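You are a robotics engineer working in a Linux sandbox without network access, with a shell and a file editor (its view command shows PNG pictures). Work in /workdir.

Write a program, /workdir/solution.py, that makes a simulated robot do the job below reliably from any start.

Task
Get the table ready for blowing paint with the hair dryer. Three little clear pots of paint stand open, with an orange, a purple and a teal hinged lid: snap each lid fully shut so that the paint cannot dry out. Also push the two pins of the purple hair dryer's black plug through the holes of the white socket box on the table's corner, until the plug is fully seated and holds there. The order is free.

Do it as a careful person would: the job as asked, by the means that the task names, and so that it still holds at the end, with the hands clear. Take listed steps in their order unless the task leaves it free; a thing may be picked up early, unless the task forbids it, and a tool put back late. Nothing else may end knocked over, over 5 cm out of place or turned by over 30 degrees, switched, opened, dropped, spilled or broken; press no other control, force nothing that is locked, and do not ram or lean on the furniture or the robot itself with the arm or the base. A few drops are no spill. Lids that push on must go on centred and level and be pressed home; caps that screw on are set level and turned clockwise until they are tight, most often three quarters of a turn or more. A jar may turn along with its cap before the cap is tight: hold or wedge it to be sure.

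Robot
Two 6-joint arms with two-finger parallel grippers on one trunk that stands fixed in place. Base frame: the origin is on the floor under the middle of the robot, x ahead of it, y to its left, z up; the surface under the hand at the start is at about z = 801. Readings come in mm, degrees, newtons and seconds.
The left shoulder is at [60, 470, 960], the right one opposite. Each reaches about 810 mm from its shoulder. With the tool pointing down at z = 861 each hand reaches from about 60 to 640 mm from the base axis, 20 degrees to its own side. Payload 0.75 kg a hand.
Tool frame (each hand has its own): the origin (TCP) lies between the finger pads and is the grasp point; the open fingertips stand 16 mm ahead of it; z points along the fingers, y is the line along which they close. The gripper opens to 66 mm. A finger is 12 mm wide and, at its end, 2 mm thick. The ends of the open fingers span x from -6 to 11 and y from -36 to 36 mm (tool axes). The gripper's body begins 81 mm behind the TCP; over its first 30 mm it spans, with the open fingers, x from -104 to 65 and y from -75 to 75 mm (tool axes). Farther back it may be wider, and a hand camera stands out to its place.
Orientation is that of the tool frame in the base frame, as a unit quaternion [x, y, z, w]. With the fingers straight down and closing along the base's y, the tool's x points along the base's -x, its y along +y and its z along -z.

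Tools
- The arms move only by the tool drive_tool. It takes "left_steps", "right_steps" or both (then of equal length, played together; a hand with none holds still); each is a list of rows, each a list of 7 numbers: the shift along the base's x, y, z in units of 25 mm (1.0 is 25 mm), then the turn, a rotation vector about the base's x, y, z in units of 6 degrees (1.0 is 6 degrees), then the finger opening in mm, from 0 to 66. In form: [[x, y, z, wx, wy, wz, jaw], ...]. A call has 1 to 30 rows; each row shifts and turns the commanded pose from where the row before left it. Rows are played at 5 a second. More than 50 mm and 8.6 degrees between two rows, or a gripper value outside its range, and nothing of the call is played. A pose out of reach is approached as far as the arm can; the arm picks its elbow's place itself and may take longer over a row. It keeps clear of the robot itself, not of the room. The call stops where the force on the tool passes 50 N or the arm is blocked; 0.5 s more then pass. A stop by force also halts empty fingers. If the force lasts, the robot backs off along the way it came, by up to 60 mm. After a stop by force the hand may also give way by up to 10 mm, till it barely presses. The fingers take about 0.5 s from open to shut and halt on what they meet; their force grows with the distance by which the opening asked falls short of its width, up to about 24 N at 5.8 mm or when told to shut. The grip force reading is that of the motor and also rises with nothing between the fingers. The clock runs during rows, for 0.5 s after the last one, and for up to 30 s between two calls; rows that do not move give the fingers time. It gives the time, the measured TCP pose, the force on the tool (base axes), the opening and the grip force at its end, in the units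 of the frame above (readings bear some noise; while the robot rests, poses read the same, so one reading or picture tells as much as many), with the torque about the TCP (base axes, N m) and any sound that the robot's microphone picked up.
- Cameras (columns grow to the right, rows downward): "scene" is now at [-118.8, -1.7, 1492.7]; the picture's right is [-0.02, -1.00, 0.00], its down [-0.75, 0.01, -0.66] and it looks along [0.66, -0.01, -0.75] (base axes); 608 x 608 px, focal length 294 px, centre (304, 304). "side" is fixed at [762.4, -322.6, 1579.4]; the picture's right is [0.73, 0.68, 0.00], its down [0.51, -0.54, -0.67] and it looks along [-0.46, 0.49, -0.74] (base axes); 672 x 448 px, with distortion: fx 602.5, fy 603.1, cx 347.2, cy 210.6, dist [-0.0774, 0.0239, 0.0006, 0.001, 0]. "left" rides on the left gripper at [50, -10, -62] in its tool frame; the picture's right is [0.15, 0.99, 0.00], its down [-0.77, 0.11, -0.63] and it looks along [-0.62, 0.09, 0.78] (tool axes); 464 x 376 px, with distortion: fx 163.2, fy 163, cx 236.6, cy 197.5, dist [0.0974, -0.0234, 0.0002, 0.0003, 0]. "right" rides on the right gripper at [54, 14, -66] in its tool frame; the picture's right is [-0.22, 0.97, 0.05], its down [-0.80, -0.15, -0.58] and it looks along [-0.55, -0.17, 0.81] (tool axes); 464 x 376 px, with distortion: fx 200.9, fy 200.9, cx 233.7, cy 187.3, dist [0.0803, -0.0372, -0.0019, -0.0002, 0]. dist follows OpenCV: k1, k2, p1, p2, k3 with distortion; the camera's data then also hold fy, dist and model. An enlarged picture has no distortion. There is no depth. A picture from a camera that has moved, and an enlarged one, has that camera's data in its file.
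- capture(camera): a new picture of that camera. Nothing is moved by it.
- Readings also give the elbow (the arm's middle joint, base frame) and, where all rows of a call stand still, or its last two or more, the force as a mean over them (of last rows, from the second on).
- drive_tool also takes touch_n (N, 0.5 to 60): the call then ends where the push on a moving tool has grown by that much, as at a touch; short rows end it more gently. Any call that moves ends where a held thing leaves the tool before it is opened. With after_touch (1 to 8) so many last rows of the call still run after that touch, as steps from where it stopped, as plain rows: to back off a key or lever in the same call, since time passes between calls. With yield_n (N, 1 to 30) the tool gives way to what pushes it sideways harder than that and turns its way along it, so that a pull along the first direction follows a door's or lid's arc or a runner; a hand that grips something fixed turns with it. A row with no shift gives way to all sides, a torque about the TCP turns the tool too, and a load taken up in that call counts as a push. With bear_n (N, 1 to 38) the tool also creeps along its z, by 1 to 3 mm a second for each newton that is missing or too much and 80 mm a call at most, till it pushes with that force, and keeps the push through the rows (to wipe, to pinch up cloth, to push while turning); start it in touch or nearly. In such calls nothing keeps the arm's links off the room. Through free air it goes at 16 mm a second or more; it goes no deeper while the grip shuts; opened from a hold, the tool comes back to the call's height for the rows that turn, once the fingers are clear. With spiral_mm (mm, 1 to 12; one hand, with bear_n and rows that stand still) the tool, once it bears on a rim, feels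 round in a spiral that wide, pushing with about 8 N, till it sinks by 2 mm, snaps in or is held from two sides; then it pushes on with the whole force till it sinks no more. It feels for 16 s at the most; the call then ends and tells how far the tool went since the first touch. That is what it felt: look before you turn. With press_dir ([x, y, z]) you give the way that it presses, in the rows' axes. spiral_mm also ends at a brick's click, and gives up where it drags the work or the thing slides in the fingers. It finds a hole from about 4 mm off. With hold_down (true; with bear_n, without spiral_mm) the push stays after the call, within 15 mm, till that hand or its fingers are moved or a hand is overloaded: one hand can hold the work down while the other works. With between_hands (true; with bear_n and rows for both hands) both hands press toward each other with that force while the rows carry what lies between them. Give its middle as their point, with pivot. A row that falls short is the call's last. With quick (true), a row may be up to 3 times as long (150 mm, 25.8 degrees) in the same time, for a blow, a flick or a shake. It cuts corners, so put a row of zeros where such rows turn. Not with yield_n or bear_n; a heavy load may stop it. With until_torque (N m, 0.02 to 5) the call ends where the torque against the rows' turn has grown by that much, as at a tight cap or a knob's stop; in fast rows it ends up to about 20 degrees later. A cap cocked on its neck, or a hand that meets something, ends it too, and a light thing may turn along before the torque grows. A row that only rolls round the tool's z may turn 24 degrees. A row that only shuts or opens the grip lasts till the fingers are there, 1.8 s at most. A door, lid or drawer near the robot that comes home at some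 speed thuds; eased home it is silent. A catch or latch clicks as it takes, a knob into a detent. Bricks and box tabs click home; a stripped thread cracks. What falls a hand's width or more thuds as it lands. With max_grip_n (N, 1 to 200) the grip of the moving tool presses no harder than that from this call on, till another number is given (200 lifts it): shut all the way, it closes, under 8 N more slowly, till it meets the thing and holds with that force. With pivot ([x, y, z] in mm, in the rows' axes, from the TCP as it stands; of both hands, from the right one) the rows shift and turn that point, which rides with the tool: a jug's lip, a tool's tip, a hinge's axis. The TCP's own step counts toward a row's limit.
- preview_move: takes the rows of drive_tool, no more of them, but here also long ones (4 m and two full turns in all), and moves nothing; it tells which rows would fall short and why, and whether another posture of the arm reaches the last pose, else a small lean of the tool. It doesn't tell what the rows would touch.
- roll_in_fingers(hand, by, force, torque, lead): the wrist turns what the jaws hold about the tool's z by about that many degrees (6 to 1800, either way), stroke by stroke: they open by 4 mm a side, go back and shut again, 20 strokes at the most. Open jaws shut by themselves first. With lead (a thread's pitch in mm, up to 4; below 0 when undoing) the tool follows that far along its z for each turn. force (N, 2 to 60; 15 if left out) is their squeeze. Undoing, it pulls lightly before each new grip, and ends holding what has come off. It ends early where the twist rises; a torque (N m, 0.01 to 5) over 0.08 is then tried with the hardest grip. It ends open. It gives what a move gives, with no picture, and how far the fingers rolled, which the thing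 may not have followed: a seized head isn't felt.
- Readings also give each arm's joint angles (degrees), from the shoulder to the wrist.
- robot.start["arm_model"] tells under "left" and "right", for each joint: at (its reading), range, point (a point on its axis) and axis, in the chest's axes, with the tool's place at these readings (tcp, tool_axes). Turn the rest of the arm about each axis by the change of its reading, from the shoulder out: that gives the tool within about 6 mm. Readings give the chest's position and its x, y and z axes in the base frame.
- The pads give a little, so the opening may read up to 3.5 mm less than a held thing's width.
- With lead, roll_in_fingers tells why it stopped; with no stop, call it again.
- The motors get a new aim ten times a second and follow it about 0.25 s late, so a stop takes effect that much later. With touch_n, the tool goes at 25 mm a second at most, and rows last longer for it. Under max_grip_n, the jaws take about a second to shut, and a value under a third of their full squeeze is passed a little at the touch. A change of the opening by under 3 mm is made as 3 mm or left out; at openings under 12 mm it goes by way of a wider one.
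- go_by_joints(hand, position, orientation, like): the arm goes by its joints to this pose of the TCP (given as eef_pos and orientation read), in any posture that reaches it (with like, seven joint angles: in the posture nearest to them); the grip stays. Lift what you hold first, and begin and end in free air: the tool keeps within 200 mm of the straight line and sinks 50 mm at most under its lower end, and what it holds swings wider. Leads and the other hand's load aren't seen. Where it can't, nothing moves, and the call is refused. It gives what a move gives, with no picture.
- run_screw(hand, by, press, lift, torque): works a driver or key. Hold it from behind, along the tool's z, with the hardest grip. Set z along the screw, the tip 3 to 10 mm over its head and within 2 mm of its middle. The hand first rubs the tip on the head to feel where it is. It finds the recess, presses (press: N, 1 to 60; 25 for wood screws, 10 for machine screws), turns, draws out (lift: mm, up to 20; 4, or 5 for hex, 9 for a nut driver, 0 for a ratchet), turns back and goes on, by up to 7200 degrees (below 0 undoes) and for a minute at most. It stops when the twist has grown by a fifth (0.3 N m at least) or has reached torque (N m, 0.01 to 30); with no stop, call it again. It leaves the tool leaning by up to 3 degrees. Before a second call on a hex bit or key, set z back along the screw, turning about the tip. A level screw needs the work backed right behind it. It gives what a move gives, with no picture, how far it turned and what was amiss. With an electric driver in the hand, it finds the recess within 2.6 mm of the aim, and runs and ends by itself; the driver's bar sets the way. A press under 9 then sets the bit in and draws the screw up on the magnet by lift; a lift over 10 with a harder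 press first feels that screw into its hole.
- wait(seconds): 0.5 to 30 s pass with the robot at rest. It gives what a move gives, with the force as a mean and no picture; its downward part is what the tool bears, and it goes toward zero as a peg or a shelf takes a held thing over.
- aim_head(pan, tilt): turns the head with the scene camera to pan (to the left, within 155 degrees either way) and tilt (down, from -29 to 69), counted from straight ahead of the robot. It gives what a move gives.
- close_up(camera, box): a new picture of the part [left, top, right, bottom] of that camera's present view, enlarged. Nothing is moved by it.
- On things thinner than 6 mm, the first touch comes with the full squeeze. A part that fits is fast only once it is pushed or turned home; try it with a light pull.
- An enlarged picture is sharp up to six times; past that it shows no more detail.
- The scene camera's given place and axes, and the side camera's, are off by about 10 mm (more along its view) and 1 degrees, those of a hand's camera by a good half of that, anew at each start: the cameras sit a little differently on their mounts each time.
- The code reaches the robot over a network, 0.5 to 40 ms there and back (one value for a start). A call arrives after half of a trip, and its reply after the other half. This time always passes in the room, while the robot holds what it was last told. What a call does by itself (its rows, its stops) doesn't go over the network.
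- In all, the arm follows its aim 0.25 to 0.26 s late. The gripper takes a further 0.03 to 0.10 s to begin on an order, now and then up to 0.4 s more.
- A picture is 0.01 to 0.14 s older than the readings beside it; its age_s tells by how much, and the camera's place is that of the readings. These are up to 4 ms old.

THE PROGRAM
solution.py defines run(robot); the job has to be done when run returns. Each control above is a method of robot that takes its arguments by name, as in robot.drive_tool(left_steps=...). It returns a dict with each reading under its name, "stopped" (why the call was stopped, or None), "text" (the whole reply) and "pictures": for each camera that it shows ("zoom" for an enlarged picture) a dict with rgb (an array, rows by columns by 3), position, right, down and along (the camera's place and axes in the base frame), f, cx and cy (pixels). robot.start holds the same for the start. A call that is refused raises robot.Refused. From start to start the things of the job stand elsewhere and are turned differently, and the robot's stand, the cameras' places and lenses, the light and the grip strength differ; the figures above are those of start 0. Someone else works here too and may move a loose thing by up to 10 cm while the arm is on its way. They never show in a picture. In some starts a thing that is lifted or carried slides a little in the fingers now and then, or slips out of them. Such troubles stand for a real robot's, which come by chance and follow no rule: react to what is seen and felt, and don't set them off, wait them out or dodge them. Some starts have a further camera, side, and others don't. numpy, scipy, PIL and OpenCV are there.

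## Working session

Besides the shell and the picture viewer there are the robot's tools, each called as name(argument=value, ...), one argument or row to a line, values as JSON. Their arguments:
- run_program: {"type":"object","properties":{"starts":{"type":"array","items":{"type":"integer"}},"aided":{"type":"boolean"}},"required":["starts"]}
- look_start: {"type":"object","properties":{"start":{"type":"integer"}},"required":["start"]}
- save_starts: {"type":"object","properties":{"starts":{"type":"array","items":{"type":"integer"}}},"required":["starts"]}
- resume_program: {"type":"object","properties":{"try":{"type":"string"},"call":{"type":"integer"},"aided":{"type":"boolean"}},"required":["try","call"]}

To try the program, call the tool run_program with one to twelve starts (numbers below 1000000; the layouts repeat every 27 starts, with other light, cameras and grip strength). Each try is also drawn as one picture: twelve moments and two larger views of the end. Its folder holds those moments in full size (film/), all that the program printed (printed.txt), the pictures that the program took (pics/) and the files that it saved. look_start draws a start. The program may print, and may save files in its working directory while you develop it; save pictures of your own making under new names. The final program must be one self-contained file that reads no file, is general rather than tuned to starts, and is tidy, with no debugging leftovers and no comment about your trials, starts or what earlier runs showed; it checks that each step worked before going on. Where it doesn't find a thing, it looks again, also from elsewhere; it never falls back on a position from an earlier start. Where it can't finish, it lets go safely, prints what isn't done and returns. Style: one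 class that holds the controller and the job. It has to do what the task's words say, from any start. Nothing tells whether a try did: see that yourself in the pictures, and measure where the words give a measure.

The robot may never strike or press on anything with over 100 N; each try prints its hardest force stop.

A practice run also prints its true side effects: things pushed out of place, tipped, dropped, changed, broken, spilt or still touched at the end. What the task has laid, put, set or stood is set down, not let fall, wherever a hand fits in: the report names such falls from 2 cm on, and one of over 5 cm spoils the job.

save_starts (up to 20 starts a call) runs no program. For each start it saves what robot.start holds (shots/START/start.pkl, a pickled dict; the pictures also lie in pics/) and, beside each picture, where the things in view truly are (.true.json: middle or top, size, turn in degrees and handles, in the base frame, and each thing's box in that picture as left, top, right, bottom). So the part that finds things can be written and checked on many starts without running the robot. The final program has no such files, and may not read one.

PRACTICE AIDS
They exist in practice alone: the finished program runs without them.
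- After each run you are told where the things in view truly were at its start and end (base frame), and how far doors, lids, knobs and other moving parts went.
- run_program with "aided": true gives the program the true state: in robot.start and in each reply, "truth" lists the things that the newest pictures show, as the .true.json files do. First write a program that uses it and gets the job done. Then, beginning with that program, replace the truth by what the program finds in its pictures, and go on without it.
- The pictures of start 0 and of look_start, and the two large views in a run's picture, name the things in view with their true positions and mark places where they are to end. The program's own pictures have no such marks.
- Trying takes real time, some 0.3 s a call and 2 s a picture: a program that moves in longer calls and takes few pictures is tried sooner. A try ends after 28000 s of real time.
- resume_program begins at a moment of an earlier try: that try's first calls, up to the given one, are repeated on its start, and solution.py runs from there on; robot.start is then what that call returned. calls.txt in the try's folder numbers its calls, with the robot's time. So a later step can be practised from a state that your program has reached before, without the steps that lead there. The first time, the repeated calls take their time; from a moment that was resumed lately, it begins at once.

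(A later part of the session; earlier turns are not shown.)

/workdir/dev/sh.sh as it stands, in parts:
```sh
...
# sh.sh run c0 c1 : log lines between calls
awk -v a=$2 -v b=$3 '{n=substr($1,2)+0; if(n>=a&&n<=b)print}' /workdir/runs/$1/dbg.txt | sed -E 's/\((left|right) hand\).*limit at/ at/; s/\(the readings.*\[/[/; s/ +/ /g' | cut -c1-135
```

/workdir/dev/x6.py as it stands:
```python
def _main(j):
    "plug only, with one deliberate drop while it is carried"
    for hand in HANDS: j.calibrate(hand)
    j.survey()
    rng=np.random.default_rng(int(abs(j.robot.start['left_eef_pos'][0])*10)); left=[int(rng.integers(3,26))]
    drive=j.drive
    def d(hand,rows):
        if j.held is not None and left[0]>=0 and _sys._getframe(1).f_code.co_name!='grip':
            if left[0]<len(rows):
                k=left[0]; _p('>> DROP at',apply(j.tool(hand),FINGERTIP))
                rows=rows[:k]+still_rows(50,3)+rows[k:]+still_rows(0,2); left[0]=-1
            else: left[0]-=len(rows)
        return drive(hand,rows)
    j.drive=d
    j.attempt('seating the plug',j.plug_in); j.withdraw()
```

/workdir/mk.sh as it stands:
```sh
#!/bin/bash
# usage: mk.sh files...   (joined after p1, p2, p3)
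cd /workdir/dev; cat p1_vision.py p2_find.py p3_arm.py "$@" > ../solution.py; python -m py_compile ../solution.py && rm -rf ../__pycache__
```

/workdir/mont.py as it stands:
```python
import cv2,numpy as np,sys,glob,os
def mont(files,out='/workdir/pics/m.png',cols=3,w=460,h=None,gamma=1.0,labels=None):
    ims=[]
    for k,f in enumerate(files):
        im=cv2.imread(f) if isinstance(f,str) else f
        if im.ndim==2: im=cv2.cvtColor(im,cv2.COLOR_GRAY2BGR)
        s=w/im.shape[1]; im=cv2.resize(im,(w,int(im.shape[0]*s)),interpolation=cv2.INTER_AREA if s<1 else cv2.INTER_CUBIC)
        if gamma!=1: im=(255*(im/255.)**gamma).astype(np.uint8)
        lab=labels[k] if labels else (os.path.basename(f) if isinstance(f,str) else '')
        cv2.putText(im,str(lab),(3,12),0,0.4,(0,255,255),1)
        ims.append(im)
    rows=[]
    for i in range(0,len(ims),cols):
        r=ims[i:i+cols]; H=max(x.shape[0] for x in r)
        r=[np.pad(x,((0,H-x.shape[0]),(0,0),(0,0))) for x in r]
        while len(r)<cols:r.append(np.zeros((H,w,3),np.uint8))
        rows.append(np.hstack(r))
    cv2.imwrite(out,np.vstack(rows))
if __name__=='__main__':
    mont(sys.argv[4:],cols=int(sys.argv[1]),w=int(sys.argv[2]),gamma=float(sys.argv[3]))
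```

```bash
cd /workdir && cp dev/p4_job.py dev/old/p4_job_028.py && cp dev/p1_vision.py dev/old/p1_028.py && cp dev/p2_find.py dev/old/p2_028.py && grep -n -B3 -A6 "left the tool" runs/012_start2/dbg.txt | cut -c1-150; ls runs/028_start101/v1[23]*; python mont.py 3 460 1.0 runs/028_start101/v125_plug.jpg runs/028_start101/v139_plug.jpg runs/028_start101/v143_plug.jpg
```

```text
68-#130 plug right 0.84 [ 403.1 -152.1  838.9] yaw -147.5 tilt 8.7 [] ERR [15.1 -6.1  2.4] [5.6 6.6 0.3] 7 0.3s
69-#133 plug right 0.71 [ 403.  -154.5  840.3] yaw -147.9 tilt 7.5 [] ERR [16.  -7.5  3.8] [6.2 4.3 1. ] 7 0.3s
70-#133    held [4.1 0.2 7.2] [ 2.3 -9.1 -0. ] open 35.2
71:#134    !! drive_tool stopped in row 6 (right hand): the held thing left the tool; the commanded pose is now the measured one []
72-#134 >> Trouble in seating the plug: the right arm was stopped.
73-#139 orange scene 0.77 [483.4  25.8 860.3] yaw 38.7 tilt 1.3 [-0.7] ERR [-15.7  -7.5  15.3] [0.2 1.3 1. ] -0.0 0.8s
74-#140 teal scene 0.79 [464.2 135.7 851. ] yaw -8.5 tilt 1.6 [0.2] ERR [-7.3 -7.7  6. ] [ 0.1  1.7 53.4] -0.0 0.8s
75-#141 purple scene 0.38 [622.9 202.3 850. ] yaw -59.7 tilt 1.6 [106.9] ERR [ -3.5 -13.4   5. ] [ -0.1   1.6 -10.3] 100.0 0.9s
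76-#142 plug scene 0.52 [ 598.1 -154.9  855.4] yaw 94.2 tilt 5.9 [] ERR [187.1  -6.9  18.9] [   5.1    5.2 -129.8] 6 0.9s
77-#143 plug scene 0.52 [ 597.2 -155.   856.3] yaw 94.3 tilt 5.8 [] ERR [186.2  -7.   19.8] [   3.6    6.4 -129.6] 6 1.0s
runs/028_start101/v121_plug.jpg
runs/028_start101/v125_plug.jpg
runs/028_start101/v131_orange.jpg
runs/028_start101/v132_orange.jpg
runs/028_start101/v133_teal.jpg
runs/028_start101/v134_purple.jpg
runs/028_start101/v139_plug.jpg
```

View /workdir/runs/028_start101/film.png

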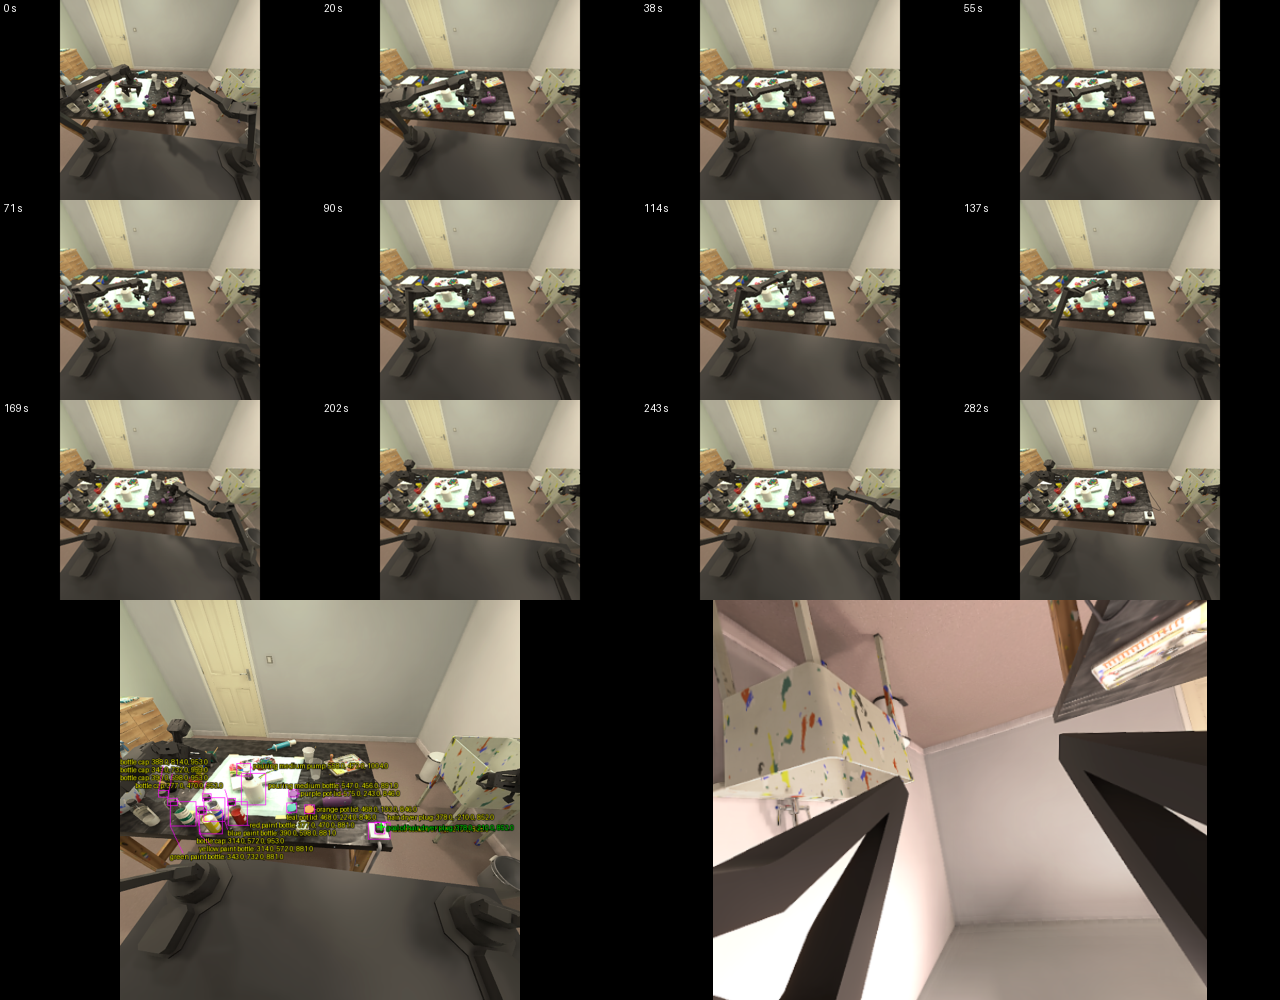

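```bash
cd /workdir && sed -i 's/rng.integers(3,26)/rng.integers(8,30)/' dev/x6.py && ./mk.sh p4_job.py shim.py x6.py
```

```text
(no output)
```

run_program(
  starts=[0,3,5,7,9,12,14,16],
  aided=true,
)

```text
start 0: the program ran to its end; ended at 164 s after 114 calls; force stops 0; side effects: none; picture: runs/029_start0/film.png
truly, at the start (base frame, mm): orange pot lid middle [407.0, 120.0, 870.0], turned to 100.0 degrees (shut 0.0, open 130.0); purple pot lid middle [471.0, 275.0, 870.0], turned to 100.0 degrees (shut 0.0, open 130.0); teal pot lid middle [366.0, 228.0, 869.0], turned to 108.6 degrees (shut 0.0, open 130.0); hair dryer plug middle [459.0, -65.0, 822.0], turned 103.0 degrees; table socket middle [379.0, -171.0, 835.0], turned 96.0 degrees; timer dial middle [344.0, 104.0, 849.0], turned to 0.0 degrees (shut 0.0, open 355.0); kitchen timer middle [344.0, 104.0, 818.0], turned 132.0 degrees; bottle cap middle [358.0, 508.0, 949.0], turned 51.0 degrees; teal-lidded pot middle [392.0, 255.0, 821.0], turned 135.0 degrees; orange-lidded pot middle [437.0, 134.0, 821.0], turned 115.0 degrees; red paint bottle middle [358.0, 508.0, 877.0], turned 51.0 degrees; purple-lidded pot middle [504.0, 273.0, 821.0], turned 86.0 degrees; bottle cap middle [336.0, 597.0, 949.0], turned 128.0 degrees; hair dryer middle [610.0, 84.0, 824.0], turned 104.0 degrees; yellow paint bottle middle [336.0, 597.0, 877.0], turned 128.0 degrees; bottle cap middle [374.0, 667.0, 949.0], turned 74.0 degrees
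truly, at the end (base frame, mm): orange pot lid middle [407.0, 120.0, 870.0], turned to 100.0 degrees (shut 0.0, open 130.0); purple pot lid middle [471.0, 275.0, 870.0], turned to 100.0 degrees (shut 0.0, open 130.0); teal pot lid middle [366.0, 228.0, 869.0], turned to 108.6 degrees (shut 0.0, open 130.0); hair dryer plug middle [379.0, -171.0, 848.0], turned 96.0 degrees; table socket middle [379.0, -171.0, 835.0], turned 96.0 degrees; bottle cap middle [358.0, 508.0, 949.0], turned 51.0 degrees; bottle cap middle [336.0, 597.0, 949.0], turned 128.0 degrees; bottle cap middle [374.0, 667.0, 949.0], turned 74.0 degrees; red paint bottle middle [358.0, 508.0, 877.0], turned 51.0 degrees; yellow paint bottle middle [336.0, 597.0, 877.0], turned 128.0 degrees; blue paint bottle middle [374.0, 667.0, 877.0], turned 74.0 degrees; bottle cap middle [287.0, 772.0, 949.0], turned 92.0 degrees; green paint bottle middle [287.0, 772.0, 877.0], turned 92.0 degrees; teal-lidded pot middle [392.0, 255.0, 821.0], turned 135.0 degrees; bottle cap middle [330.0, 855.0, 949.0], turned 92.0 degrees; purple-lidded pot middle [504.0, 273.0, 821.0], turned 86.0 degrees
truly, parts that move: orange pot lid turns from 0 (shut) to 130 (open) degrees: 100 at the start, 100 to 100 on the way, 100 at the end; purple pot lid turns from 0 (shut) to 130 (open) degrees: 100 at the start, 100 to 100 on the way, 100 at the end; teal pot lid turns from 0 (shut) to 130 (open) degrees: 108.6 at the start, 108.6 to 108.6 on the way, 108.6 at the end; timer dial turns from 0 (shut) to 355 (open) degrees: 0 at the start, 0 to 0 on the way, 0 at the end; hair dryer switch slides from 0 (shut) to 16 (open) mm: -0 at the start, -0 to -0 on the way, -0 at the end

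start 3: the program ran to its end; ended at 164 s after 103 calls; force stops 0; side effects: none; picture: runs/029_start3/film.png
truly, at the start (base frame, mm): orange pot lid middle [412.0, 159.0, 868.0], turned to 103.9 degrees (shut 0.0, open 130.0); purple pot lid middle [553.0, 302.0, 868.0], turned to 96.1 degrees (shut 0.0, open 130.0); teal pot lid middle [421.0, 247.0, 868.0], turned to 100.0 degrees (shut 0.0, open 130.0); hair dryer plug middle [564.0, -90.0, 820.0], turned -84.0 degrees; table socket middle [394.0, -156.0, 833.0], turned 96.0 degrees; bottle cap middle [308.0, 499.0, 947.0], turned 144.0 degrees; timer dial middle [400.0, 105.0, 847.0], turned to 0.0 degrees (shut 0.0, open 355.0); kitchen timer middle [400.0, 105.0, 816.0], turned 120.0 degrees; red paint bottle middle [308.0, 499.0, 875.0], turned 144.0 degrees; orange-lidded pot middle [433.0, 187.0, 819.0], turned 143.0 degrees; teal-lidded pot middle [450.0, 263.0, 819.0], turned 118.0 degrees; bottle cap middle [309.0, 634.0, 947.0], turned 111.0 degrees; purple-lidded pot middle [570.0, 329.0, 819.0], turned 148.0 degrees; hair dryer middle [623.0, 102.0, 823.0], turned 104.0 degrees; yellow paint bottle middle [309.0, 634.0, 875.0], turned 111.0 degrees; bottle cap middle [390.0, 724.0, 947.0], turned 105.0 degrees
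truly, at the end (base frame, mm): orange pot lid middle [412.0, 159.0, 868.0], turned to 103.9 degrees (shut 0.0, open 130.0); purple pot lid middle [553.0, 302.0, 868.0], turned to 96.1 degrees (shut 0.0, open 130.0); teal pot lid middle [421.0, 247.0, 868.0], turned to 100.0 degrees (shut 0.0, open 130.0); hair dryer plug middle [394.0, -156.0, 847.0], turned 96.0 degrees; table socket middle [394.0, -156.0, 833.0], turned 96.0 degrees; bottle cap middle [308.0, 499.0, 947.0], turned 144.0 degrees; bottle cap middle [309.0, 634.0, 947.0], turned 111.0 degrees; red paint bottle middle [308.0, 499.0, 875.0], turned 144.0 degrees; bottle cap middle [390.0, 724.0, 947.0], turned 105.0 degrees; bottle cap middle [297.0, 731.0, 947.0], turned 108.0 degrees; yellow paint bottle middle [309.0, 634.0, 875.0], turned 111.0 degrees; blue paint bottle middle [390.0, 724.0, 875.0], turned 105.0 degrees; green paint bottle middle [297.0, 731.0, 875.0], turned 108.0 degrees; bottle cap middle [277.0, 827.0, 947.0], turned 137.0 degrees; purple-lidded pot middle [570.0, 329.0, 819.0], turned 148.0 degrees; teal-lidded pot middle [450.0, 263.0, 819.0], turned 118.0 degrees
truly, parts that move: orange pot lid turns from 0 (shut) to 130 (open) degrees: 103.9 at the start, 103.9 to 103.9 on the way, 103.9 at the end; purple pot lid turns from 0 (shut) to 130 (open) degrees: 96.1 at the start, 96.1 to 96.1 on the way, 96.1 at the end; teal pot lid turns from 0 (shut) to 130 (open) degrees: 100 at the start, 100 to 100 on the way, 100 at the end; timer dial turns from 0 (shut) to 355 (open) degrees: 0 at the start, 0 to 0 on the way, 0 at the end; hair dryer switch slides from 0 (shut) to 16 (open) mm: -0 at the start, -0 to -0 on the way, -0 at the end

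start 5: the program ran to its end; ended at 145 s after 98 calls; force stops 0; side effects: none; picture: runs/029_start5/film.png
truly, at the start (base frame, mm): orange pot lid middle [445.0, 124.0, 865.0], turned to 89.9 degrees (shut 0.0, open 130.0); purple pot lid middle [574.0, 165.0, 863.0], turned to 107.4 degrees (shut 0.0, open 130.0); teal pot lid middle [397.0, 228.0, 865.0], turned to 96.4 degrees (shut 0.0, open 130.0); hair dryer plug middle [484.0, -182.0, 817.0], turned -135.0 degrees; table socket middle [380.0, -270.0, 829.0], turned 91.0 degrees; timer dial middle [381.0, 82.0, 843.0], turned to 0.0 degrees (shut 0.0, open 355.0); bottle cap middle [375.0, 380.0, 944.0], turned 128.0 degrees; kitchen timer middle [381.0, 82.0, 812.0], turned 149.0 degrees; hair dryer middle [632.0, -34.0, 819.0], turned 99.0 degrees; orange-lidded pot middle [473.0, 121.0, 815.0], turned 84.0 degrees; red paint bottle middle [375.0, 380.0, 872.0], turned 128.0 degrees; teal-lidded pot middle [413.0, 201.0, 815.0], turned 32.0 degrees; hair dryer cord middle [587.0, -159.0, 800.0]; hair dryer switch middle [658.0, -85.0, 844.0], slid to -0.0 (shut 0.0, open 16.0); bottle cap middle [356.0, 517.0, 944.0], turned 130.0 degrees; bottle cap middle [436.0, 545.0, 944.0], turned 106.0 degrees
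truly, at the end (base frame, mm): orange pot lid middle [445.0, 124.0, 865.0], turned to 89.9 degrees (shut 0.0, open 130.0); purple pot lid middle [574.0, 165.0, 863.0], turned to 107.4 degrees (shut 0.0, open 130.0); teal pot lid middle [397.0, 228.0, 865.0], turned to 96.4 degrees (shut 0.0, open 130.0); hair dryer plug middle [380.0, -270.0, 843.0], turned 91.0 degrees; table socket middle [380.0, -270.0, 829.0], turned 91.0 degrees; bottle cap middle [356.0, 517.0, 944.0], turned 130.0 degrees; bottle cap middle [436.0, 545.0, 944.0], turned 106.0 degrees; bottle cap middle [375.0, 380.0, 944.0], turned 128.0 degrees; bottle cap middle [343.0, 699.0, 944.0], turned 27.0 degrees; yellow paint bottle middle [356.0, 517.0, 872.0], turned 130.0 degrees; blue paint bottle middle [436.0, 545.0, 872.0], turned 106.0 degrees; bottle cap middle [427.0, 741.0, 944.0], turned 62.0 degrees; red paint bottle middle [375.0, 380.0, 872.0], turned 128.0 degrees; green paint bottle middle [343.0, 699.0, 872.0], turned 27.0 degrees; black paint bottle middle [427.0, 741.0, 872.0], turned 62.0 degrees; bottle cap middle [448.0, 833.0, 944.0], turned 121.0 degrees
truly, parts that move: orange pot lid turns from 0 (shut) to 130 (open) degrees: 89.9 at the start, 89.9 to 89.9 on the way, 89.9 at the end; purple pot lid turns from 0 (shut) to 130 (open) degrees: 107.4 at the start, 107.4 to 107.4 on the way, 107.4 at the end; teal pot lid turns from 0 (shut) to 130 (open) degrees: 96.4 at the start, 96.4 to 96.4 on the way, 96.4 at the end; timer dial turns from 0 (shut) to 355 (open) degrees: 0 at the start, 0 to 0 on the way, 0 at the end; hair dryer switch slides from 0 (shut) to 16 (open) mm: -0 at the start, -0 to -0 on the way, -0 at the end

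start 7: the program ran to its end; ended at 150 s after 99 calls; force stops 0; side effects: none; picture: runs/029_start7/film.png
truly, at the start (base frame, mm): orange pot lid middle [477.0, 133.0, 877.0], turned to 100.0 degrees (shut 0.0, open 130.0); purple pot lid middle [578.0, 163.0, 876.0], turned to 108.6 degrees (shut 0.0, open 130.0); teal pot lid middle [450.0, 192.0, 877.0], turned to 100.0 degrees (shut 0.0, open 130.0); hair dryer plug middle [455.0, -187.0, 829.0], turned -123.0 degrees; table socket middle [350.0, -244.0, 842.0], turned 89.0 degrees; timer dial middle [357.0, 24.0, 856.0], turned to 0.0 degrees (shut 0.0, open 355.0); bottle cap middle [422.0, 398.0, 956.0], turned 139.0 degrees; kitchen timer middle [357.0, 24.0, 825.0], turned 58.0 degrees; teal-lidded pot middle [479.0, 208.0, 828.0], turned 120.0 degrees; red paint bottle middle [422.0, 398.0, 884.0], turned 139.0 degrees; hair dryer middle [609.0, -17.0, 831.0], turned 97.0 degrees; orange-lidded pot middle [500.0, 110.0, 828.0], turned 46.0 degrees; hair dryer cord middle [544.0, -178.0, 812.0]; hair dryer switch middle [633.0, -68.0, 856.0], slid to -0.0 (shut 0.0, open 16.0); purple-lidded pot middle [612.0, 176.0, 828.0], turned 112.0 degrees; bottle cap middle [355.0, 552.0, 956.0], turned 128.0 degrees
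truly, at the end (base frame, mm): orange pot lid middle [477.0, 133.0, 877.0], turned to 100.0 degrees (shut 0.0, open 130.0); purple pot lid middle [578.0, 163.0, 876.0], turned to 108.6 degrees (shut 0.0, open 130.0); teal pot lid middle [450.0, 192.0, 877.0], turned to 100.0 degrees (shut 0.0, open 130.0); hair dryer plug middle [350.0, -244.0, 855.0], turned 89.0 degrees; table socket middle [350.0, -244.0, 842.0], turned 89.0 degrees; bottle cap middle [355.0, 552.0, 956.0], turned 128.0 degrees; bottle cap middle [427.0, 598.0, 956.0], turned 97.0 degrees; bottle cap middle [422.0, 398.0, 956.0], turned 139.0 degrees; bottle cap middle [349.0, 640.0, 956.0], turned 67.0 degrees; yellow paint bottle middle [355.0, 552.0, 884.0], turned 128.0 degrees; blue paint bottle middle [427.0, 598.0, 884.0], turned 97.0 degrees; red paint bottle middle [422.0, 398.0, 884.0], turned 139.0 degrees; green paint bottle middle [349.0, 640.0, 884.0], turned 67.0 degrees; bottle cap middle [428.0, 773.0, 956.0], turned 97.0 degrees; black paint bottle middle [428.0, 773.0, 884.0], turned 97.0 degrees; teal-lidded pot middle [479.0, 208.0, 828.0], turned 120.0 degrees
truly, parts that move: orange pot lid turns from 0 (shut) to 130 (open) degrees: 100 at the start, 100 to 100 on the way, 100 at the end; purple pot lid turns from 0 (shut) to 130 (open) degrees: 108.6 at the start, 108.6 to 108.6 on the way, 108.6 at the end; teal pot lid turns from 0 (shut) to 130 (open) degrees: 100 at the start, 100 to 100 on the way, 100 at the end; timer dial turns from 0 (shut) to 355 (open) degrees: 0 at the start, 0 to 0 on the way, 0 at the end; hair dryer switch slides from 0 (shut) to 16 (open) mm: -0 at the start, -0 to -0 on the way, -0 at the end

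start 9: the program ran to its end; ended at 159 s after 105 calls; force stops 0; side effects: none; picture: runs/029_start9/film.png
truly, at the start (base frame, mm): orange pot lid middle [494.0, 55.0, 878.0], turned to 91.0 degrees (shut 0.0, open 130.0); purple pot lid middle [597.0, 134.0, 878.0], turned to 100.0 degrees (shut 0.0, open 130.0); teal pot lid middle [374.0, 169.0, 877.0], turned to 106.1 degrees (shut 0.0, open 130.0); hair dryer plug middle [400.0, -177.0, 830.0], turned 49.0 degrees; table socket middle [349.0, -297.0, 843.0], turned 87.0 degrees; timer dial middle [390.0, 47.0, 856.0], turned to 0.0 degrees (shut 0.0, open 355.0); bottle cap middle [424.0, 354.0, 957.0], turned 62.0 degrees; teal-lidded pot middle [402.0, 146.0, 829.0], turned 50.0 degrees; kitchen timer middle [390.0, 47.0, 826.0], turned 135.0 degrees; bottle cap middle [375.0, 419.0, 957.0], turned 153.0 degrees; red paint bottle middle [424.0, 354.0, 885.0], turned 62.0 degrees; hair dryer middle [618.0, -82.0, 832.0], turned 95.0 degrees; yellow paint bottle middle [375.0, 419.0, 885.0], turned 153.0 degrees; orange-lidded pot middle [517.0, 72.0, 829.0], turned 128.0 degrees; hair dryer switch middle [640.0, -134.0, 857.0], slid to -0.0 (shut 0.0, open 16.0); hair dryer cord middle [588.0, -241.0, 815.0]
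truly, at the end (base frame, mm): orange pot lid middle [494.0, 55.0, 878.0], turned to 91.0 degrees (shut 0.0, open 130.0); purple pot lid middle [597.0, 134.0, 878.0], turned to 100.0 degrees (shut 0.0, open 130.0); teal pot lid middle [374.0, 169.0, 877.0], turned to 106.1 degrees (shut 0.0, open 130.0); hair dryer plug middle [349.0, -297.0, 856.0], turned 87.0 degrees; table socket middle [349.0, -297.0, 843.0], turned 87.0 degrees; bottle cap middle [380.0, 582.0, 957.0], turned 32.0 degrees; bottle cap middle [486.0, 544.0, 957.0], turned 93.0 degrees; bottle cap middle [375.0, 419.0, 957.0], turned 153.0 degrees; bottle cap middle [424.0, 354.0, 957.0], turned 62.0 degrees; green paint bottle middle [380.0, 582.0, 885.0], turned 32.0 degrees; bottle cap middle [448.0, 714.0, 957.0], turned 130.0 degrees; blue paint bottle middle [486.0, 544.0, 885.0], turned 93.0 degrees; yellow paint bottle middle [375.0, 419.0, 885.0], turned 153.0 degrees; red paint bottle middle [424.0, 354.0, 885.0], turned 62.0 degrees; black paint bottle middle [448.0, 714.0, 885.0], turned 130.0 degrees; white paint bottle middle [467.0, 836.0, 885.0], turned 100.0 degrees
truly, parts that move: orange pot lid turns from 0 (shut) to 130 (open) degrees: 91 at the start, 91 to 91 on the way, 91 at the end; purple pot lid turns from 0 (shut) to 130 (open) degrees: 100 at the start, 100 to 100 on the way, 100 at the end; teal pot lid turns from 0 (shut) to 130 (open) degrees: 106.1 at the start, 106.1 to 106.1 on the way, 106.1 at the end; timer dial turns from 0 (shut) to 355 (open) degrees: 0 at the start, 0 to 0 on the way, 0 at the end; hair dryer switch slides from 0 (shut) to 16 (open) mm: -0 at the start, -0 to -0 on the way, -0 at the end

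start 12: the program ran to its end; ended at 126 s after 91 calls; force stops 0; side effects: none; picture: runs/029_start12/film.png
truly, at the start (base frame, mm): orange pot lid middle [467.0, 133.0, 872.0], turned to 109.0 degrees (shut 0.0, open 130.0); purple pot lid middle [513.0, 214.0, 873.0], turned to 90.6 degrees (shut 0.0, open 130.0); teal pot lid middle [367.0, 253.0, 873.0], turned to 100.0 degrees (shut 0.0, open 130.0); hair dryer plug middle [487.0, -230.0, 825.0], turned 145.0 degrees; table socket middle [361.0, -222.0, 838.0], turned 88.0 degrees; teal-lidded pot middle [384.0, 225.0, 824.0], turned 32.0 degrees; timer dial middle [396.0, 74.0, 852.0], turned to 0.0 degrees (shut 0.0, open 355.0); bottle cap middle [444.0, 438.0, 952.0], turned 77.0 degrees; kitchen timer middle [396.0, 74.0, 821.0], turned 88.0 degrees; pouring medium pump middle [572.0, 392.0, 1003.0], slid to -0.0 (shut 0.0, open 18.0); orange-lidded pot middle [503.0, 125.0, 824.0], turned 79.0 degrees; purple-lidded pot middle [541.0, 207.0, 824.0], turned 77.0 degrees; red paint bottle middle [444.0, 438.0, 880.0], turned 77.0 degrees; bottle cap middle [396.0, 510.0, 952.0], turned 128.0 degrees; pouring medium bottle middle [592.0, 394.0, 891.0], turned -84.0 degrees; yellow paint bottle middle [396.0, 510.0, 880.0], turned 128.0 degrees
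truly, at the end (base frame, mm): orange pot lid middle [467.0, 133.0, 872.0], turned to 109.0 degrees (shut 0.0, open 130.0); purple pot lid middle [513.0, 214.0, 873.0], turned to 90.6 degrees (shut 0.0, open 130.0); teal pot lid middle [367.0, 253.0, 873.0], turned to 100.0 degrees (shut 0.0, open 130.0); hair dryer plug middle [361.0, -222.0, 851.0], turned 88.0 degrees; table socket middle [361.0, -222.0, 838.0], turned 88.0 degrees; bottle cap middle [396.0, 510.0, 952.0], turned 128.0 degrees; bottle cap middle [444.0, 438.0, 952.0], turned 77.0 degrees; bottle cap middle [461.0, 647.0, 952.0], turned 97.0 degrees; pouring medium pump middle [572.0, 392.0, 1003.0], slid to -0.0 (shut 0.0, open 18.0); yellow paint bottle middle [396.0, 510.0, 880.0], turned 128.0 degrees; bottle cap middle [392.0, 701.0, 952.0], turned 68.0 degrees; red paint bottle middle [444.0, 438.0, 880.0], turned 77.0 degrees; blue paint bottle middle [461.0, 647.0, 880.0], turned 97.0 degrees; green paint bottle middle [392.0, 701.0, 880.0], turned 68.0 degrees; bottle cap middle [464.0, 774.0, 952.0], turned 92.0 degrees; pouring medium bottle middle [592.0, 394.0, 891.0], turned -84.0 degrees
truly, parts that move: orange pot lid turns from 0 (shut) to 130 (open) degrees: 109 at the start, 109 to 109 on the way, 109 at the end; purple pot lid turns from 0 (shut) to 130 (open) degrees: 90.6 at the start, 90.6 to 90.6 on the way, 90.6 at the end; teal pot lid turns from 0 (shut) to 130 (open) degrees: 100 at the start, 100 to 100 on the way, 100 at the end; timer dial turns from 0 (shut) to 355 (open) degrees: 0 at the start, 0 to 0 on the way, 0 at the end; pouring medium pump slides from 0 (shut) to 18 (open) mm: -0 at the start, -0 to -0 on the way, -0 at the end; hair dryer switch slides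 from 0 (shut) to 16 (open) mm: -0 at the start, -0 to -0 on the way, -0 at the end

start 14: the program ran to its end; ended at 294 s after 191 calls; force stops 0; side effects: none; picture: runs/029_start14/film.png
truly, at the start (base frame, mm): orange pot lid middle [421.0, 104.0, 877.0], turned to 100.0 degrees (shut 0.0, open 130.0); purple pot lid middle [491.0, 181.0, 877.0], turned to 104.1 degrees (shut 0.0, open 130.0); teal pot lid middle [426.0, 242.0, 878.0], turned to 89.9 degrees (shut 0.0, open 130.0); hair dryer plug middle [364.0, -86.0, 830.0], turned 17.0 degrees; table socket middle [368.0, -221.0, 842.0], turned 92.0 degrees; timer dial middle [371.0, 54.0, 856.0], turned to 0.0 degrees (shut 0.0, open 355.0); bottle cap middle [344.0, 394.0, 957.0], turned 67.0 degrees; kitchen timer middle [371.0, 54.0, 825.0], turned 44.0 degrees; red paint bottle middle [344.0, 394.0, 885.0], turned 67.0 degrees; teal-lidded pot middle [454.0, 243.0, 828.0], turned 92.0 degrees; orange-lidded pot middle [454.0, 98.0, 828.0], turned 80.0 degrees; purple-lidded pot middle [525.0, 179.0, 828.0], turned 86.0 degrees; hair dryer middle [615.0, 19.0, 832.0], turned 100.0 degrees; bottle cap middle [390.0, 545.0, 957.0], turned 121.0 degrees; hair dryer switch middle [642.0, -30.0, 857.0], slid to -0.0 (shut 0.0, open 16.0); hair dryer cord middle [595.0, -165.0, 819.0]
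truly, at the end (base frame, mm): orange pot lid middle [421.0, 120.0, 877.0], turned to 100.0 degrees (shut 0.0, open 130.0); purple pot lid middle [491.0, 181.0, 877.0], turned to 104.1 degrees (shut 0.0, open 130.0); teal pot lid middle [426.0, 242.0, 878.0], turned to 89.9 degrees (shut 0.0, open 130.0); hair dryer plug middle [368.0, -221.0, 856.0], turned 92.0 degrees; table socket middle [368.0, -221.0, 842.0], turned 92.0 degrees; bottle cap middle [390.0, 545.0, 957.0], turned 121.0 degrees; bottle cap middle [407.0, 623.0, 957.0], turned 62.0 degrees; bottle cap middle [344.0, 394.0, 957.0], turned 67.0 degrees; yellow paint bottle middle [390.0, 545.0, 885.0], turned 121.0 degrees; blue paint bottle middle [407.0, 623.0, 885.0], turned 62.0 degrees; red paint bottle middle [344.0, 394.0, 885.0], turned 67.0 degrees; green paint bottle middle [354.0, 725.0, 885.0], turned 90.0 degrees; teal-lidded pot middle [454.0, 243.0, 828.0], turned 92.0 degrees
truly, parts that move: orange pot lid turns from 0 (shut) to 130 (open) degrees: 100 at the start, 100 to 100 on the way, 100 at the end; purple pot lid turns from 0 (shut) to 130 (open) degrees: 104.1 at the start, 104.1 to 104.1 on the way, 104.1 at the end; teal pot lid turns from 0 (shut) to 130 (open) degrees: 89.9 at the start, 89.9 to 89.9 on the way, 89.9 at the end; timer dial turns from 0 (shut) to 355 (open) degrees: 0 at the start, 0 to 0 on the way, 0 at the end; hair dryer switch slides from 0 (shut) to 16 (open) mm: -0 at the start, -0 to -0 on the way, -0 at the end

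start 16: the program ran to its end; ended at 167 s after 110 calls; force stops 0; side effects: none; picture: runs/029_start16/film.png
truly, at the start (base frame, mm): orange pot lid middle [484.0, 140.0, 875.0], turned to 94.2 degrees (shut 0.0, open 130.0); purple pot lid middle [593.0, 206.0, 873.0], turned to 107.9 degrees (shut 0.0, open 130.0); teal pot lid middle [480.0, 265.0, 874.0], turned to 103.3 degrees (shut 0.0, open 130.0); hair dryer plug middle [458.0, -73.0, 827.0], turned -42.0 degrees; table socket middle [382.0, -256.0, 839.0], turned 88.0 degrees; timer dial middle [435.0, 79.0, 853.0], turned to 0.0 degrees (shut 0.0, open 355.0); kitchen timer middle [435.0, 79.0, 823.0], turned 111.0 degrees; bottle cap middle [397.0, 395.0, 954.0], turned 68.0 degrees; hair dryer middle [647.0, -35.0, 829.0], turned 96.0 degrees; orange-lidded pot middle [512.0, 131.0, 826.0], turned 73.0 degrees; red paint bottle middle [397.0, 395.0, 882.0], turned 68.0 degrees; hair dryer switch middle [670.0, -87.0, 854.0], slid to -0.0 (shut 0.0, open 16.0); bottle cap middle [443.0, 478.0, 954.0], turned 97.0 degrees; teal-lidded pot middle [502.0, 239.0, 826.0], turned 41.0 degrees; pouring medium pump middle [611.0, 358.0, 1005.0], slid to -0.0 (shut 0.0, open 18.0); purple-lidded pot middle [627.0, 190.0, 826.0], turned 64.0 degrees
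truly, at the end (base frame, mm): orange pot lid middle [484.0, 140.0, 875.0], turned to 94.2 degrees (shut 0.0, open 130.0); purple pot lid middle [593.0, 206.0, 873.0], turned to 107.9 degrees (shut 0.0, open 130.0); teal pot lid middle [480.0, 265.0, 874.0], turned to 103.3 degrees (shut 0.0, open 130.0); hair dryer plug middle [382.0, -256.0, 853.0], turned 88.0 degrees; table socket middle [382.0, -256.0, 839.0], turned 88.0 degrees; bottle cap middle [443.0, 478.0, 954.0], turned 97.0 degrees; bottle cap middle [469.0, 582.0, 954.0], turned 90.0 degrees; bottle cap middle [397.0, 395.0, 954.0], turned 68.0 degrees; bottle cap middle [397.0, 681.0, 954.0], turned 57.0 degrees; yellow paint bottle middle [443.0, 478.0, 882.0], turned 97.0 degrees; blue paint bottle middle [469.0, 582.0, 882.0], turned 90.0 degrees; red paint bottle middle [397.0, 395.0, 882.0], turned 68.0 degrees; pouring medium pump middle [611.0, 358.0, 1005.0], slid to -0.0 (shut 0.0, open 18.0); green paint bottle middle [397.0, 681.0, 882.0], turned 57.0 degrees; pouring medium bottle middle [598.0, 373.0, 892.0], turned 41.0 degrees; bottle cap middle [456.0, 812.0, 954.0], turned 72.0 degrees
truly, parts that move: orange pot lid turns from 0 (shut) to 130 (open) degrees: 94.2 at the start, 94.2 to 94.2 on the way, 94.2 at the end; purple pot lid turns from 0 (shut) to 130 (open) degrees: 107.9 at the start, 107.9 to 107.9 on the way, 107.9 at the end; teal pot lid turns from 0 (shut) to 130 (open) degrees: 103.3 at the start, 103.3 to 103.3 on the way, 103.3 at the end; timer dial turns from 0 (shut) to 355 (open) degrees: 0 at the start, 0 to 0 on the way, 0 at the end; hair dryer switch slides from 0 (shut) to 16 (open) mm: -0 at the start, -0 to -0 on the way, -0 at the end; pouring medium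 pump slides from 0 (shut) to 18 (open) mm: -0 at the start, -0 to -0 on the way, -0 at the end
```

```bash
cd /workdir && for s in 0 3 5 7 9 12 16; do echo "== $s"; awk '/DROP/{d=1} d&&/>>|plug (right|scene|side)/{print; n++} /held \[/&&d&&n>2{exit}' runs/029_start$s/dbg.txt | sed -E 's/\[\] ERR//; s/ +/ /g; s/Trouble in seating the plug//' | cut -c1-105 | head -7; done; echo; awk '/DROP/{d=1} d&&/>>|!!|plug (right)|held \[|orange/{print}' runs/029_start14/dbg.txt | sed -E 's/\[\] ERR//; s/ +/ /g; s/Trouble in seating the plug//' | cut -c1-115 | head -50
```

```text
== 0
#33 >> DROP at [464.4 -60.8 895.4]
#36 >> : the plug is not in the fingers.
#46 plug right 0.47 [502.6 -74.9 883. ] yaw -155.9 tilt 42.2 [34.6 76.1 51.5] [-46.4 5.6 85.9] 2 1.5s
#48 plug right 0.44 [505.6 -55. 867. ] yaw -160.9 tilt 28.9 [37.6 96. 35.5] [-30.9 7.7 86.5] 2 1.1s
#51 plug scene 0.79 [ 462.3 -143.9 851.9] yaw 108.4 tilt 0.6 [-5.7 7.1 20.4] [-0.2 0.6 -0.6] 2 1.1s
#54 plug right 0.79 [ 473.3 -146.8 837.6] yaw 108.4 tilt 0.1 [5.3 4.2 6.1] [ 0.1 0. -0.6] 2 1.0s
#57 plug right 0.84 [ 472.2 -146.5 840.6] yaw 107.5 tilt 1.5 [4.2 4.5 9.1] [-0.2 1.5 -1.5] 2 0.3s
== 3
#36 >> DROP at [ 582.9 -102.1 896.2]
#39 >> : the plug is not in the fingers.
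#51 plug right 0.71 [ 599.1 -103.7 836.3] yaw -62.9 tilt 1.3 [ 20.1 -10.7 6.8] [-0.2 -1.3 -3.9] 0 1.7s
#53 plug right 0.70 [ 597.8 -103.5 838.8] yaw -61.2 tilt 0.7 [ 18.8 -10.5 9.3] [-0.3 -0.7 -2.2] 0 0.6s
#57 plug right 0.70 [ 597. -104. 839.6] yaw -61.5 tilt 1.7 [ 18. -11. 10.1] [-0. -1.7 -2.5] 0 0.6s
#60 plug right 0.71 [ 596.4 -102.9 839.7] yaw -61.0 tilt 2.1 [ 17.4 -10.9 9.2] [ 0.6 -2. -1.9] 0 0.8s
== 5
#33 >> DROP at [ 483.3 -182.7 890.1]
#36 >> : the plug is not in the fingers.
#47 plug right 0.64 [ 438.3 -192.3 826.9] yaw 177.1 tilt 3.9 [ 0.3 -1.3 0.4] [0.8 3.8 0.1] 7 1.2s
#49 plug right 0.77 [ 437.5 -193.1 833.4] yaw 176.3 tilt 4.6 [-0.5 -2.1 6.9] [ 2.1 -4.1 -0.6] 7 0.7s
#55 plug right 0.77 [ 436.9 -194. 833.7] yaw 176.7 tilt 4.6 [-1.1 -3. 7.2] [ 4.6 -0.9 -0.3] 7 0.3s
#59 plug right 0.76 [ 436.1 -194.4 834.1] yaw 176.5 tilt 4.1 [-0.9 -3.4 7.6] [ 4.1 -0.4 -0.5] 7 0.3s
== 7
#37 >> DROP at [ 459.7 -201.7 906.1]
#40 >> : the plug is not in the fingers.
#50 plug right 0.78 [ 459.6 -229.2 844.9] yaw -143.3 tilt 3.8 [ 6.6 -13.2 6.4] [3.3 1.9 1.7] 2 0.9s
#52 plug right 0.75 [ 457.1 -231.1 848.8] yaw -143.8 tilt 5.1 [ 4.1 -15.1 10.3] [4.4 2.6 1.2] 2 0.7s
#56 plug right 0.74 [ 456.5 -230.6 848. ] yaw -143.9 tilt 3.5 [ 3.5 -14.6 9.5] [-1.1 -3.3 1. ] 2 1.1s
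#60 plug right 0.69 [ 455.2 -230.6 846.7] yaw -145.3 tilt 2.4 [ 4.2 -13.6 8.2] [ 0.9 -2.2 0.7] 2 0.6s
== 9
#33 >> DROP at [ 402.3 -173.7 902. ]
#35 >> : the plug is not in the fingers.
#45 plug right 0.37 [ 435.5 -129.5 871.6] yaw 176.9 tilt 4.1 [ 64.5 176.5 -7.9] [ 0.6 -4.7 106.9] 45 1.5s
#47 plug right 0.41 [ 421.6 -149.8 846.4] yaw 21.6 tilt 28.2 [ 50.6 156.2 -33.1] [ 21.2 19.8 -47. ] 45 1.
#50 plug scene 0.36 [ 364.7 -299.2 884.3] yaw -114.8 tilt 6.3 [-6.3 6.8 4.8] [ 8.7 4. 174.8] 45 1.1s
#51 plug scene 0.29 [ 343.2 -285.3 911.6] yaw -114.2 tilt 11.2 [-27.8 20.7 32.1] [ 15.2 8.1 174.4] 45 1.4
#52 plug scene 0.23 [ 538.6 -265.8 833.3] yaw 106.8 tilt 9.9 [167.6 40.2 -46.2] [ 7.3 7. 37.1] 45 1.1s
== 12
#32 >> DROP at [ 481.5 -222.3 898.7]
#34 >> : the plug is not in the fingers.
#45 plug right 0.75 [ 439.1 -273.3 836.4] yaw 115.6 tilt 5.3 [-4.9 6.7 1.9] [ 4.1 -3.4 0.5] 2 2.2s
#47 plug right 0.82 [ 438.6 -273.7 842.3] yaw 114.3 tilt 1.1 [-5.4 6.3 7.8] [-0.3 -1. -0.7] 2 0.2s
#50 plug right 0.81 [ 438.3 -274.1 842.6] yaw 113.9 tilt 0.4 [-5.7 5.9 8.1] [ 0.4 -0.1 -1.1] 2 0.3s
#53 plug right 0.78 [ 439.1 -275.6 842.7] yaw 114.1 tilt 0.8 [-5.9 5.4 8.2] [-0.8 0.3 -0.9] 2 0.4s
== 16
#43 >> DROP at [461.8 -78.9 893.1]
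#46 >> : the plug is not in the fingers.
#60 plug right 0.76 [450.8 -95.9 838.4] yaw -29.0 tilt 2.4 [ 3.8 -3.9 1.9] [-0. 2.4 0.1] 0 0.8s
#64 plug right 0.80 [450.7 -96.9 840.7] yaw -28.7 tilt 3.3 [ 3.7 -4.9 4.2] [ 2.2 -2.4 0.3] 0 0.2s
#68 plug right 0.77 [450.2 -96.5 841.5] yaw -28.7 tilt 3.4 [ 3.2 -4.5 5. ] [ 1.6 -3. 0.4] 0 0.3s
#73 plug right 0.76 [451.5 -97.3 841.2] yaw -29.6 tilt 1.4 [ 2.5 -4.3 4.7] [ 0.6 -1.3 0.4] 0 0.3s

#39 >> DROP at [373.2 -81.6 906.9]
#42 >> : the plug is not in the fingers.
#47 orange scene 0.07 [434.4 50.3 878.7] yaw 99.3 tilt 1.6 [3.2] ERR [-18.9 -48.2 30.7] [ 0.6 -1.7 109. ] 100.0 1.0
#48 orange scene 0.44 [491.8 98.7 830.1] yaw -179.3 tilt 0.7 [6.4] ERR [ 38.5 0.2 -17.9] [ 0.7 0.9 -169.6] 100.0 1.
#49 orange scene 0.19 [429.9 90.7 870.7] yaw 12.9 tilt 0.0 [128.5] ERR [-23.4 -7.7 22.7] [-0. 0. 22.6] 100.0 1.0s
#50 orange scene 0.78 [467.7 93.4 860.6] yaw -10.7 tilt 0.8 [101.3] ERR [14.4 -5.1 12.6] [ 0.8 -0.1 -0.9] 100.0 1.3
#55 plug right 0.45 [354.9 -52.6 824.5] yaw 51.2 tilt 28.4 [ 17.9 14.4 -14. ] [-23.9 -15.6 19.8] 46 1.2s
#57 plug right 0.77 [348.4 -58.4 842.4] yaw 33.4 tilt 43.0 [11.4 8.6 3.9] [-42.7 5.6 9.7] 46 1.8s
#60 plug right 0.78 [347.1 -57.3 844.9] yaw 31.7 tilt 45.5 [10.1 9.7 6.4] [-44.1 11.1 9.3] 46 0.3s
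#63 plug right 0.82 [347.6 -56.8 845.7] yaw 31.9 tilt 42.8 [10.6 10.2 7.2] [-40.5 13.9 8.1] 46 0.3s
#67 plug right 0.82 [350. -60.4 845. ] yaw 32.1 tilt 42.4 [10. 9.6 6.5] [-41.8 7.2 8.3] 45 0.3s
#67 held [-0.7 0.2 10. ] [ 6.7 -28.8 -0.2] open 36.3
#69 plug right 0.73 [351.8 -56.9 910.5] yaw 33.6 tilt 35.9 [ 8.8 10.1 8. ] [-35.4 6.4 6.4] 42 0.8s
#69 held [0.5 0.3 8.7] [ 6.3 -25. -0.5] open 36.3
#70 !! drive_tool stopped in row 23 (right hand): the held thing left the tool; the commanded pose is now the measu
#70 >> : the right arm was stopped.
#75 orange scene 0.05 [391.5 53.7 835.3] yaw 140.8 tilt 0.9 [19.5] ERR [-60.3 -58.7 -12.7] [ -1.1 -0.4 155.2] 100.0
#76 orange scene 0.15 [487.2 90.2 836.9] yaw 96.5 tilt 0.4 [2.5] ERR [ 35.4 -22.2 -11.1] [ 0.4 0.1 111. ] 100.0 0.9
#77 orange scene 0.14 [431.1 103.9 867.8] yaw 22.4 tilt 1.8 [124.6] ERR [-20.8 -8.4 19.8] [-0.1 -1.9 36.9] 100.0 0.
#78 orange scene 0.76 [466.3 107.2 860.6] yaw -15.5 tilt 0.8 [101.2] ERR [14.4 -5.2 12.6] [ 0.8 0.1 -1. ] 100.0 0.9
#83 plug right 0.73 [365.5 -95.6 839.3] yaw 52.3 tilt 37.0 [11.5 9.4 0.8] [-33.7 -15.3 13.4] 46 1.1s
#86 plug right 0.75 [363.2 -95.1 844.2] yaw 44.1 tilt 42.9 [9.2 9.9 5.7] [-42.7 4.6 9.4] 46 1.0s
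#89 plug right 0.80 [363.8 -93.8 845.6] yaw 41.0 tilt 44.9 [ 9.8 11.2 7.1] [-44.2 8.2 7.1] 46 0.2s
#94 plug right 0.80 [364.9 -95.7 844.9] yaw 36.6 tilt 46.4 [8.9 9.3 6.4] [-46.1 5.5 4.9] 45 0.3s
#94 held [ 0.5 -0.2 12.4] [ 7.2 -33.6 2.7] open 35.1
#96 plug right 0.79 [366.7 -94.4 912.2] yaw 39.5 tilt 40.8 [7.7 8.6 6.7] [-40.8 0.4 5.1] 42 0.3s
#96 held [ 0.8 -0. 12.4] [ 3.6 -34.1 1.5] open 35.1
#100 plug right 0.80 [ 378.4 -217.2 912.8] yaw 92.1 tilt 2.0 [10.4 1.8 7.3] [1.7 1.1 0.1] 3 0.3s
#100 held [ 0.7 -0.1 12.8] [ 1.5 -33.3 0.8] open 35.1
#101 >> : the socket is not seen where it was.
#108 orange scene 0.05 [390. 52. 837.5] yaw 154.2 tilt 1.0 [22.] ERR [-61.9 -60.3 -10.5] [ -1.3 0.8 168.6] 100.0 1.
#109 orange scene 0.14 [492.4 94.9 836.2] yaw 148.9 tilt 0.2 [-3.] ERR [ 40.5 -17.4 -11.8] [ 0.2 0.3 163.4] 100.0 0
#110 orange scene 0.82 [466.9 107.3 860.3] yaw -15.6 tilt 1.1 [101.] ERR [15.1 -5. 12.3] [ 1. -0.3 -1.2] 100.0 1.3s
#117 plug right 0.80 [361.3 -82.8 841.7] yaw 30.4 tilt 42.7 [11.3 10.2 3.2] [-41.8 9.4 10.6] 45 0.8s
#120 plug right 0.80 [360.2 -83.4 844.7] yaw 28.5 tilt 44.8 [10.2 9.6 6.2] [-44.1 7.9 9.5] 45 0.2s
#124 plug right 0.74 [360.3 -83.2 844.8] yaw 29.1 tilt 42.0 [10.3 9.8 6.3] [-40.8 10.2 9.1] 45 0.6s
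#127 plug right 0.78 [357.8 -82.6 845.6] yaw 27.5 tilt 39.4 [10.8 11.4 7.1] [-38.3 9.3 7.5] 44 0.3s
#127 held [6. 0.2 8.8] [ 3.2 -20.3 1.4] open 35.7
#128 !! drive_tool stopped in row 6 (right hand): the held thing left the tool; the commanded pose is now the measu
#128 >> : the right arm was stopped.
#133 orange scene 0.05 [391.7 51.1 834.9] yaw 143.4 tilt 0.4 [19.] ERR [-60.2 -61.2 -13.1] [ 0.3 -0.5 157.8] 100.0 
#134 orange scene 0.15 [503.1 115.3 831. ] yaw 40.3 tilt 1.1 [124.1] ERR [ 51.3 2.9 -17. ] [-0.7 0.9 54.8] 100.0 0.
#135 orange scene 0.81 [467. 107.3 860.3] yaw -15.6 tilt 1.2 [101.4] ERR [15.1 -5.1 12.3] [ 1.2 -0.1 -1.2] 100.0 1.
#140 plug right 0.73 [348.4 -64.5 843.1] yaw 20.4 tilt 43.8 [12.4 10.5 4.6] [-39.7 18.6 10.2] 45 1.2s
#142 plug right 0.72 [347.6 -65.4 845.2] yaw 19.6 tilt 44.0 [11.6 9.6 6.7] [-37.1 23.8 9.3] 45 0.6s
#148 plug right 0.79 [347.4 -65.1 845.2] yaw 19.2 tilt 42.0 [11.4 9.9 6.7] [-35.8 22. 8.1] 46 0.2s
#153 plug right 0.76 [348.4 -67.3 845.9] yaw 15.4 tilt 45.2 [11.4 9.7 6.4] [-40. 21.1 6.1] 45 0.7s
#153 held [ 2.4 -0.2 11.7] [ 8. -27.4 3.6] open 35.7
#156 plug right 0.76 [347.3 -67. 912.2] yaw 19.3 tilt 38.4 [10.3 9. 6.7] [-35.4 15. 6. ] 41 0.3s
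#156 held [ 2.4 -0. 11.8] [ 4.6 -27.3 2.8] open 35.7
```

```bash
cd /workdir && ls runs/029_start14/v1[0567]*socket*; grep -E 'socket right' runs/029_start14/dbg.txt runs/029_start9/dbg.txt runs/028_start100/dbg.txt| cut -c6-80; python mont.py 3 460 1.0 runs/029_start14/v100_plug.jpg runs/029_start14/v101_socket.jpg $(ls runs/029_start14/v1[56]*socket* | head -1)
```

```text
runs/029_start14/v101_socket.jpg
runs/029_start14/v161_socket.jpg
runs/029_start14/v167_socket.jpg
runs/029_start14/v177_socket.jpg
029_start14/dbg.txt:#17 socket right 0.69 [ 365.5 -238.7  854.9] yaw 91.6 t
029_start14/dbg.txt:#19 socket right 0.76 [ 381.4 -218.3  859.9] yaw 91.4 t
029_start14/dbg.txt:#101 socket right 0.00 [0. 0. 0.] yaw 0.0 tilt 0.0  ERR
029_start14/dbg.txt:#161 socket right 0.83 [ 379.  -218.9  862.4] yaw 91.9 
029_start14/dbg.txt:#167 socket right 0.91 [ 378.2 -219.6  862.2] yaw 91.0 
029_start14/dbg.txt:#177 socket right 0.69 [ 377.3 -219.2  860. ] yaw 90.4 
029_start14/dbg.txt:#189 socket right 0.70 [ 377.6 -219.5  860.6] yaw 90.6 
029_start9/dbg.txt:#12 socket right 0.69 [ 353.3 -309.2  854.7] yaw 86.8 ti
029_start9/dbg.txt:#14 socket right 0.78 [ 353.5 -291.6  855.9] yaw 86.5 ti
029_start9/dbg.txt:#16 socket right 0.87 [ 351.7 -291.   858.4] yaw 85.6 ti
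029_start9/dbg.txt:#72 socket right 0.67 [ 351.  -294.3  858.2] yaw 86.8 ti
029_start9/dbg.txt:#78 socket right 0.83 [ 350.  -293.   855.7] yaw 86.0 ti
029_start9/dbg.txt:#89 socket right 0.72 [ 351.9 -293.4  857.6] yaw 86.6 ti
029_start9/dbg.txt:#103 socket right 0.70 [ 352.1 -292.3  857.6] yaw 86.5 t
028_start100/dbg.txt:#103 socket right 0.60 [ 359.6 -263.5  850.3] yaw 90.9
028_start100/dbg.txt:#105 socket right 0.84 [ 377.4 -265.4  853. ] yaw 91.4
028_start100/dbg.txt:#148 socket right 0.84 [ 374.  -267.5  852.1] yaw 91.9
028_start100/dbg.txt:#152 socket right 0.87 [ 372.9 -268.2  852. ] yaw 92.3
028_start100/dbg.txt:#165 socket right 0.84 [ 372.4 -269.   853.1] yaw 93.0
028_start100/dbg.txt:#177 socket right 0.87 [ 372.7 -269.4  852.6] yaw 93.1
```

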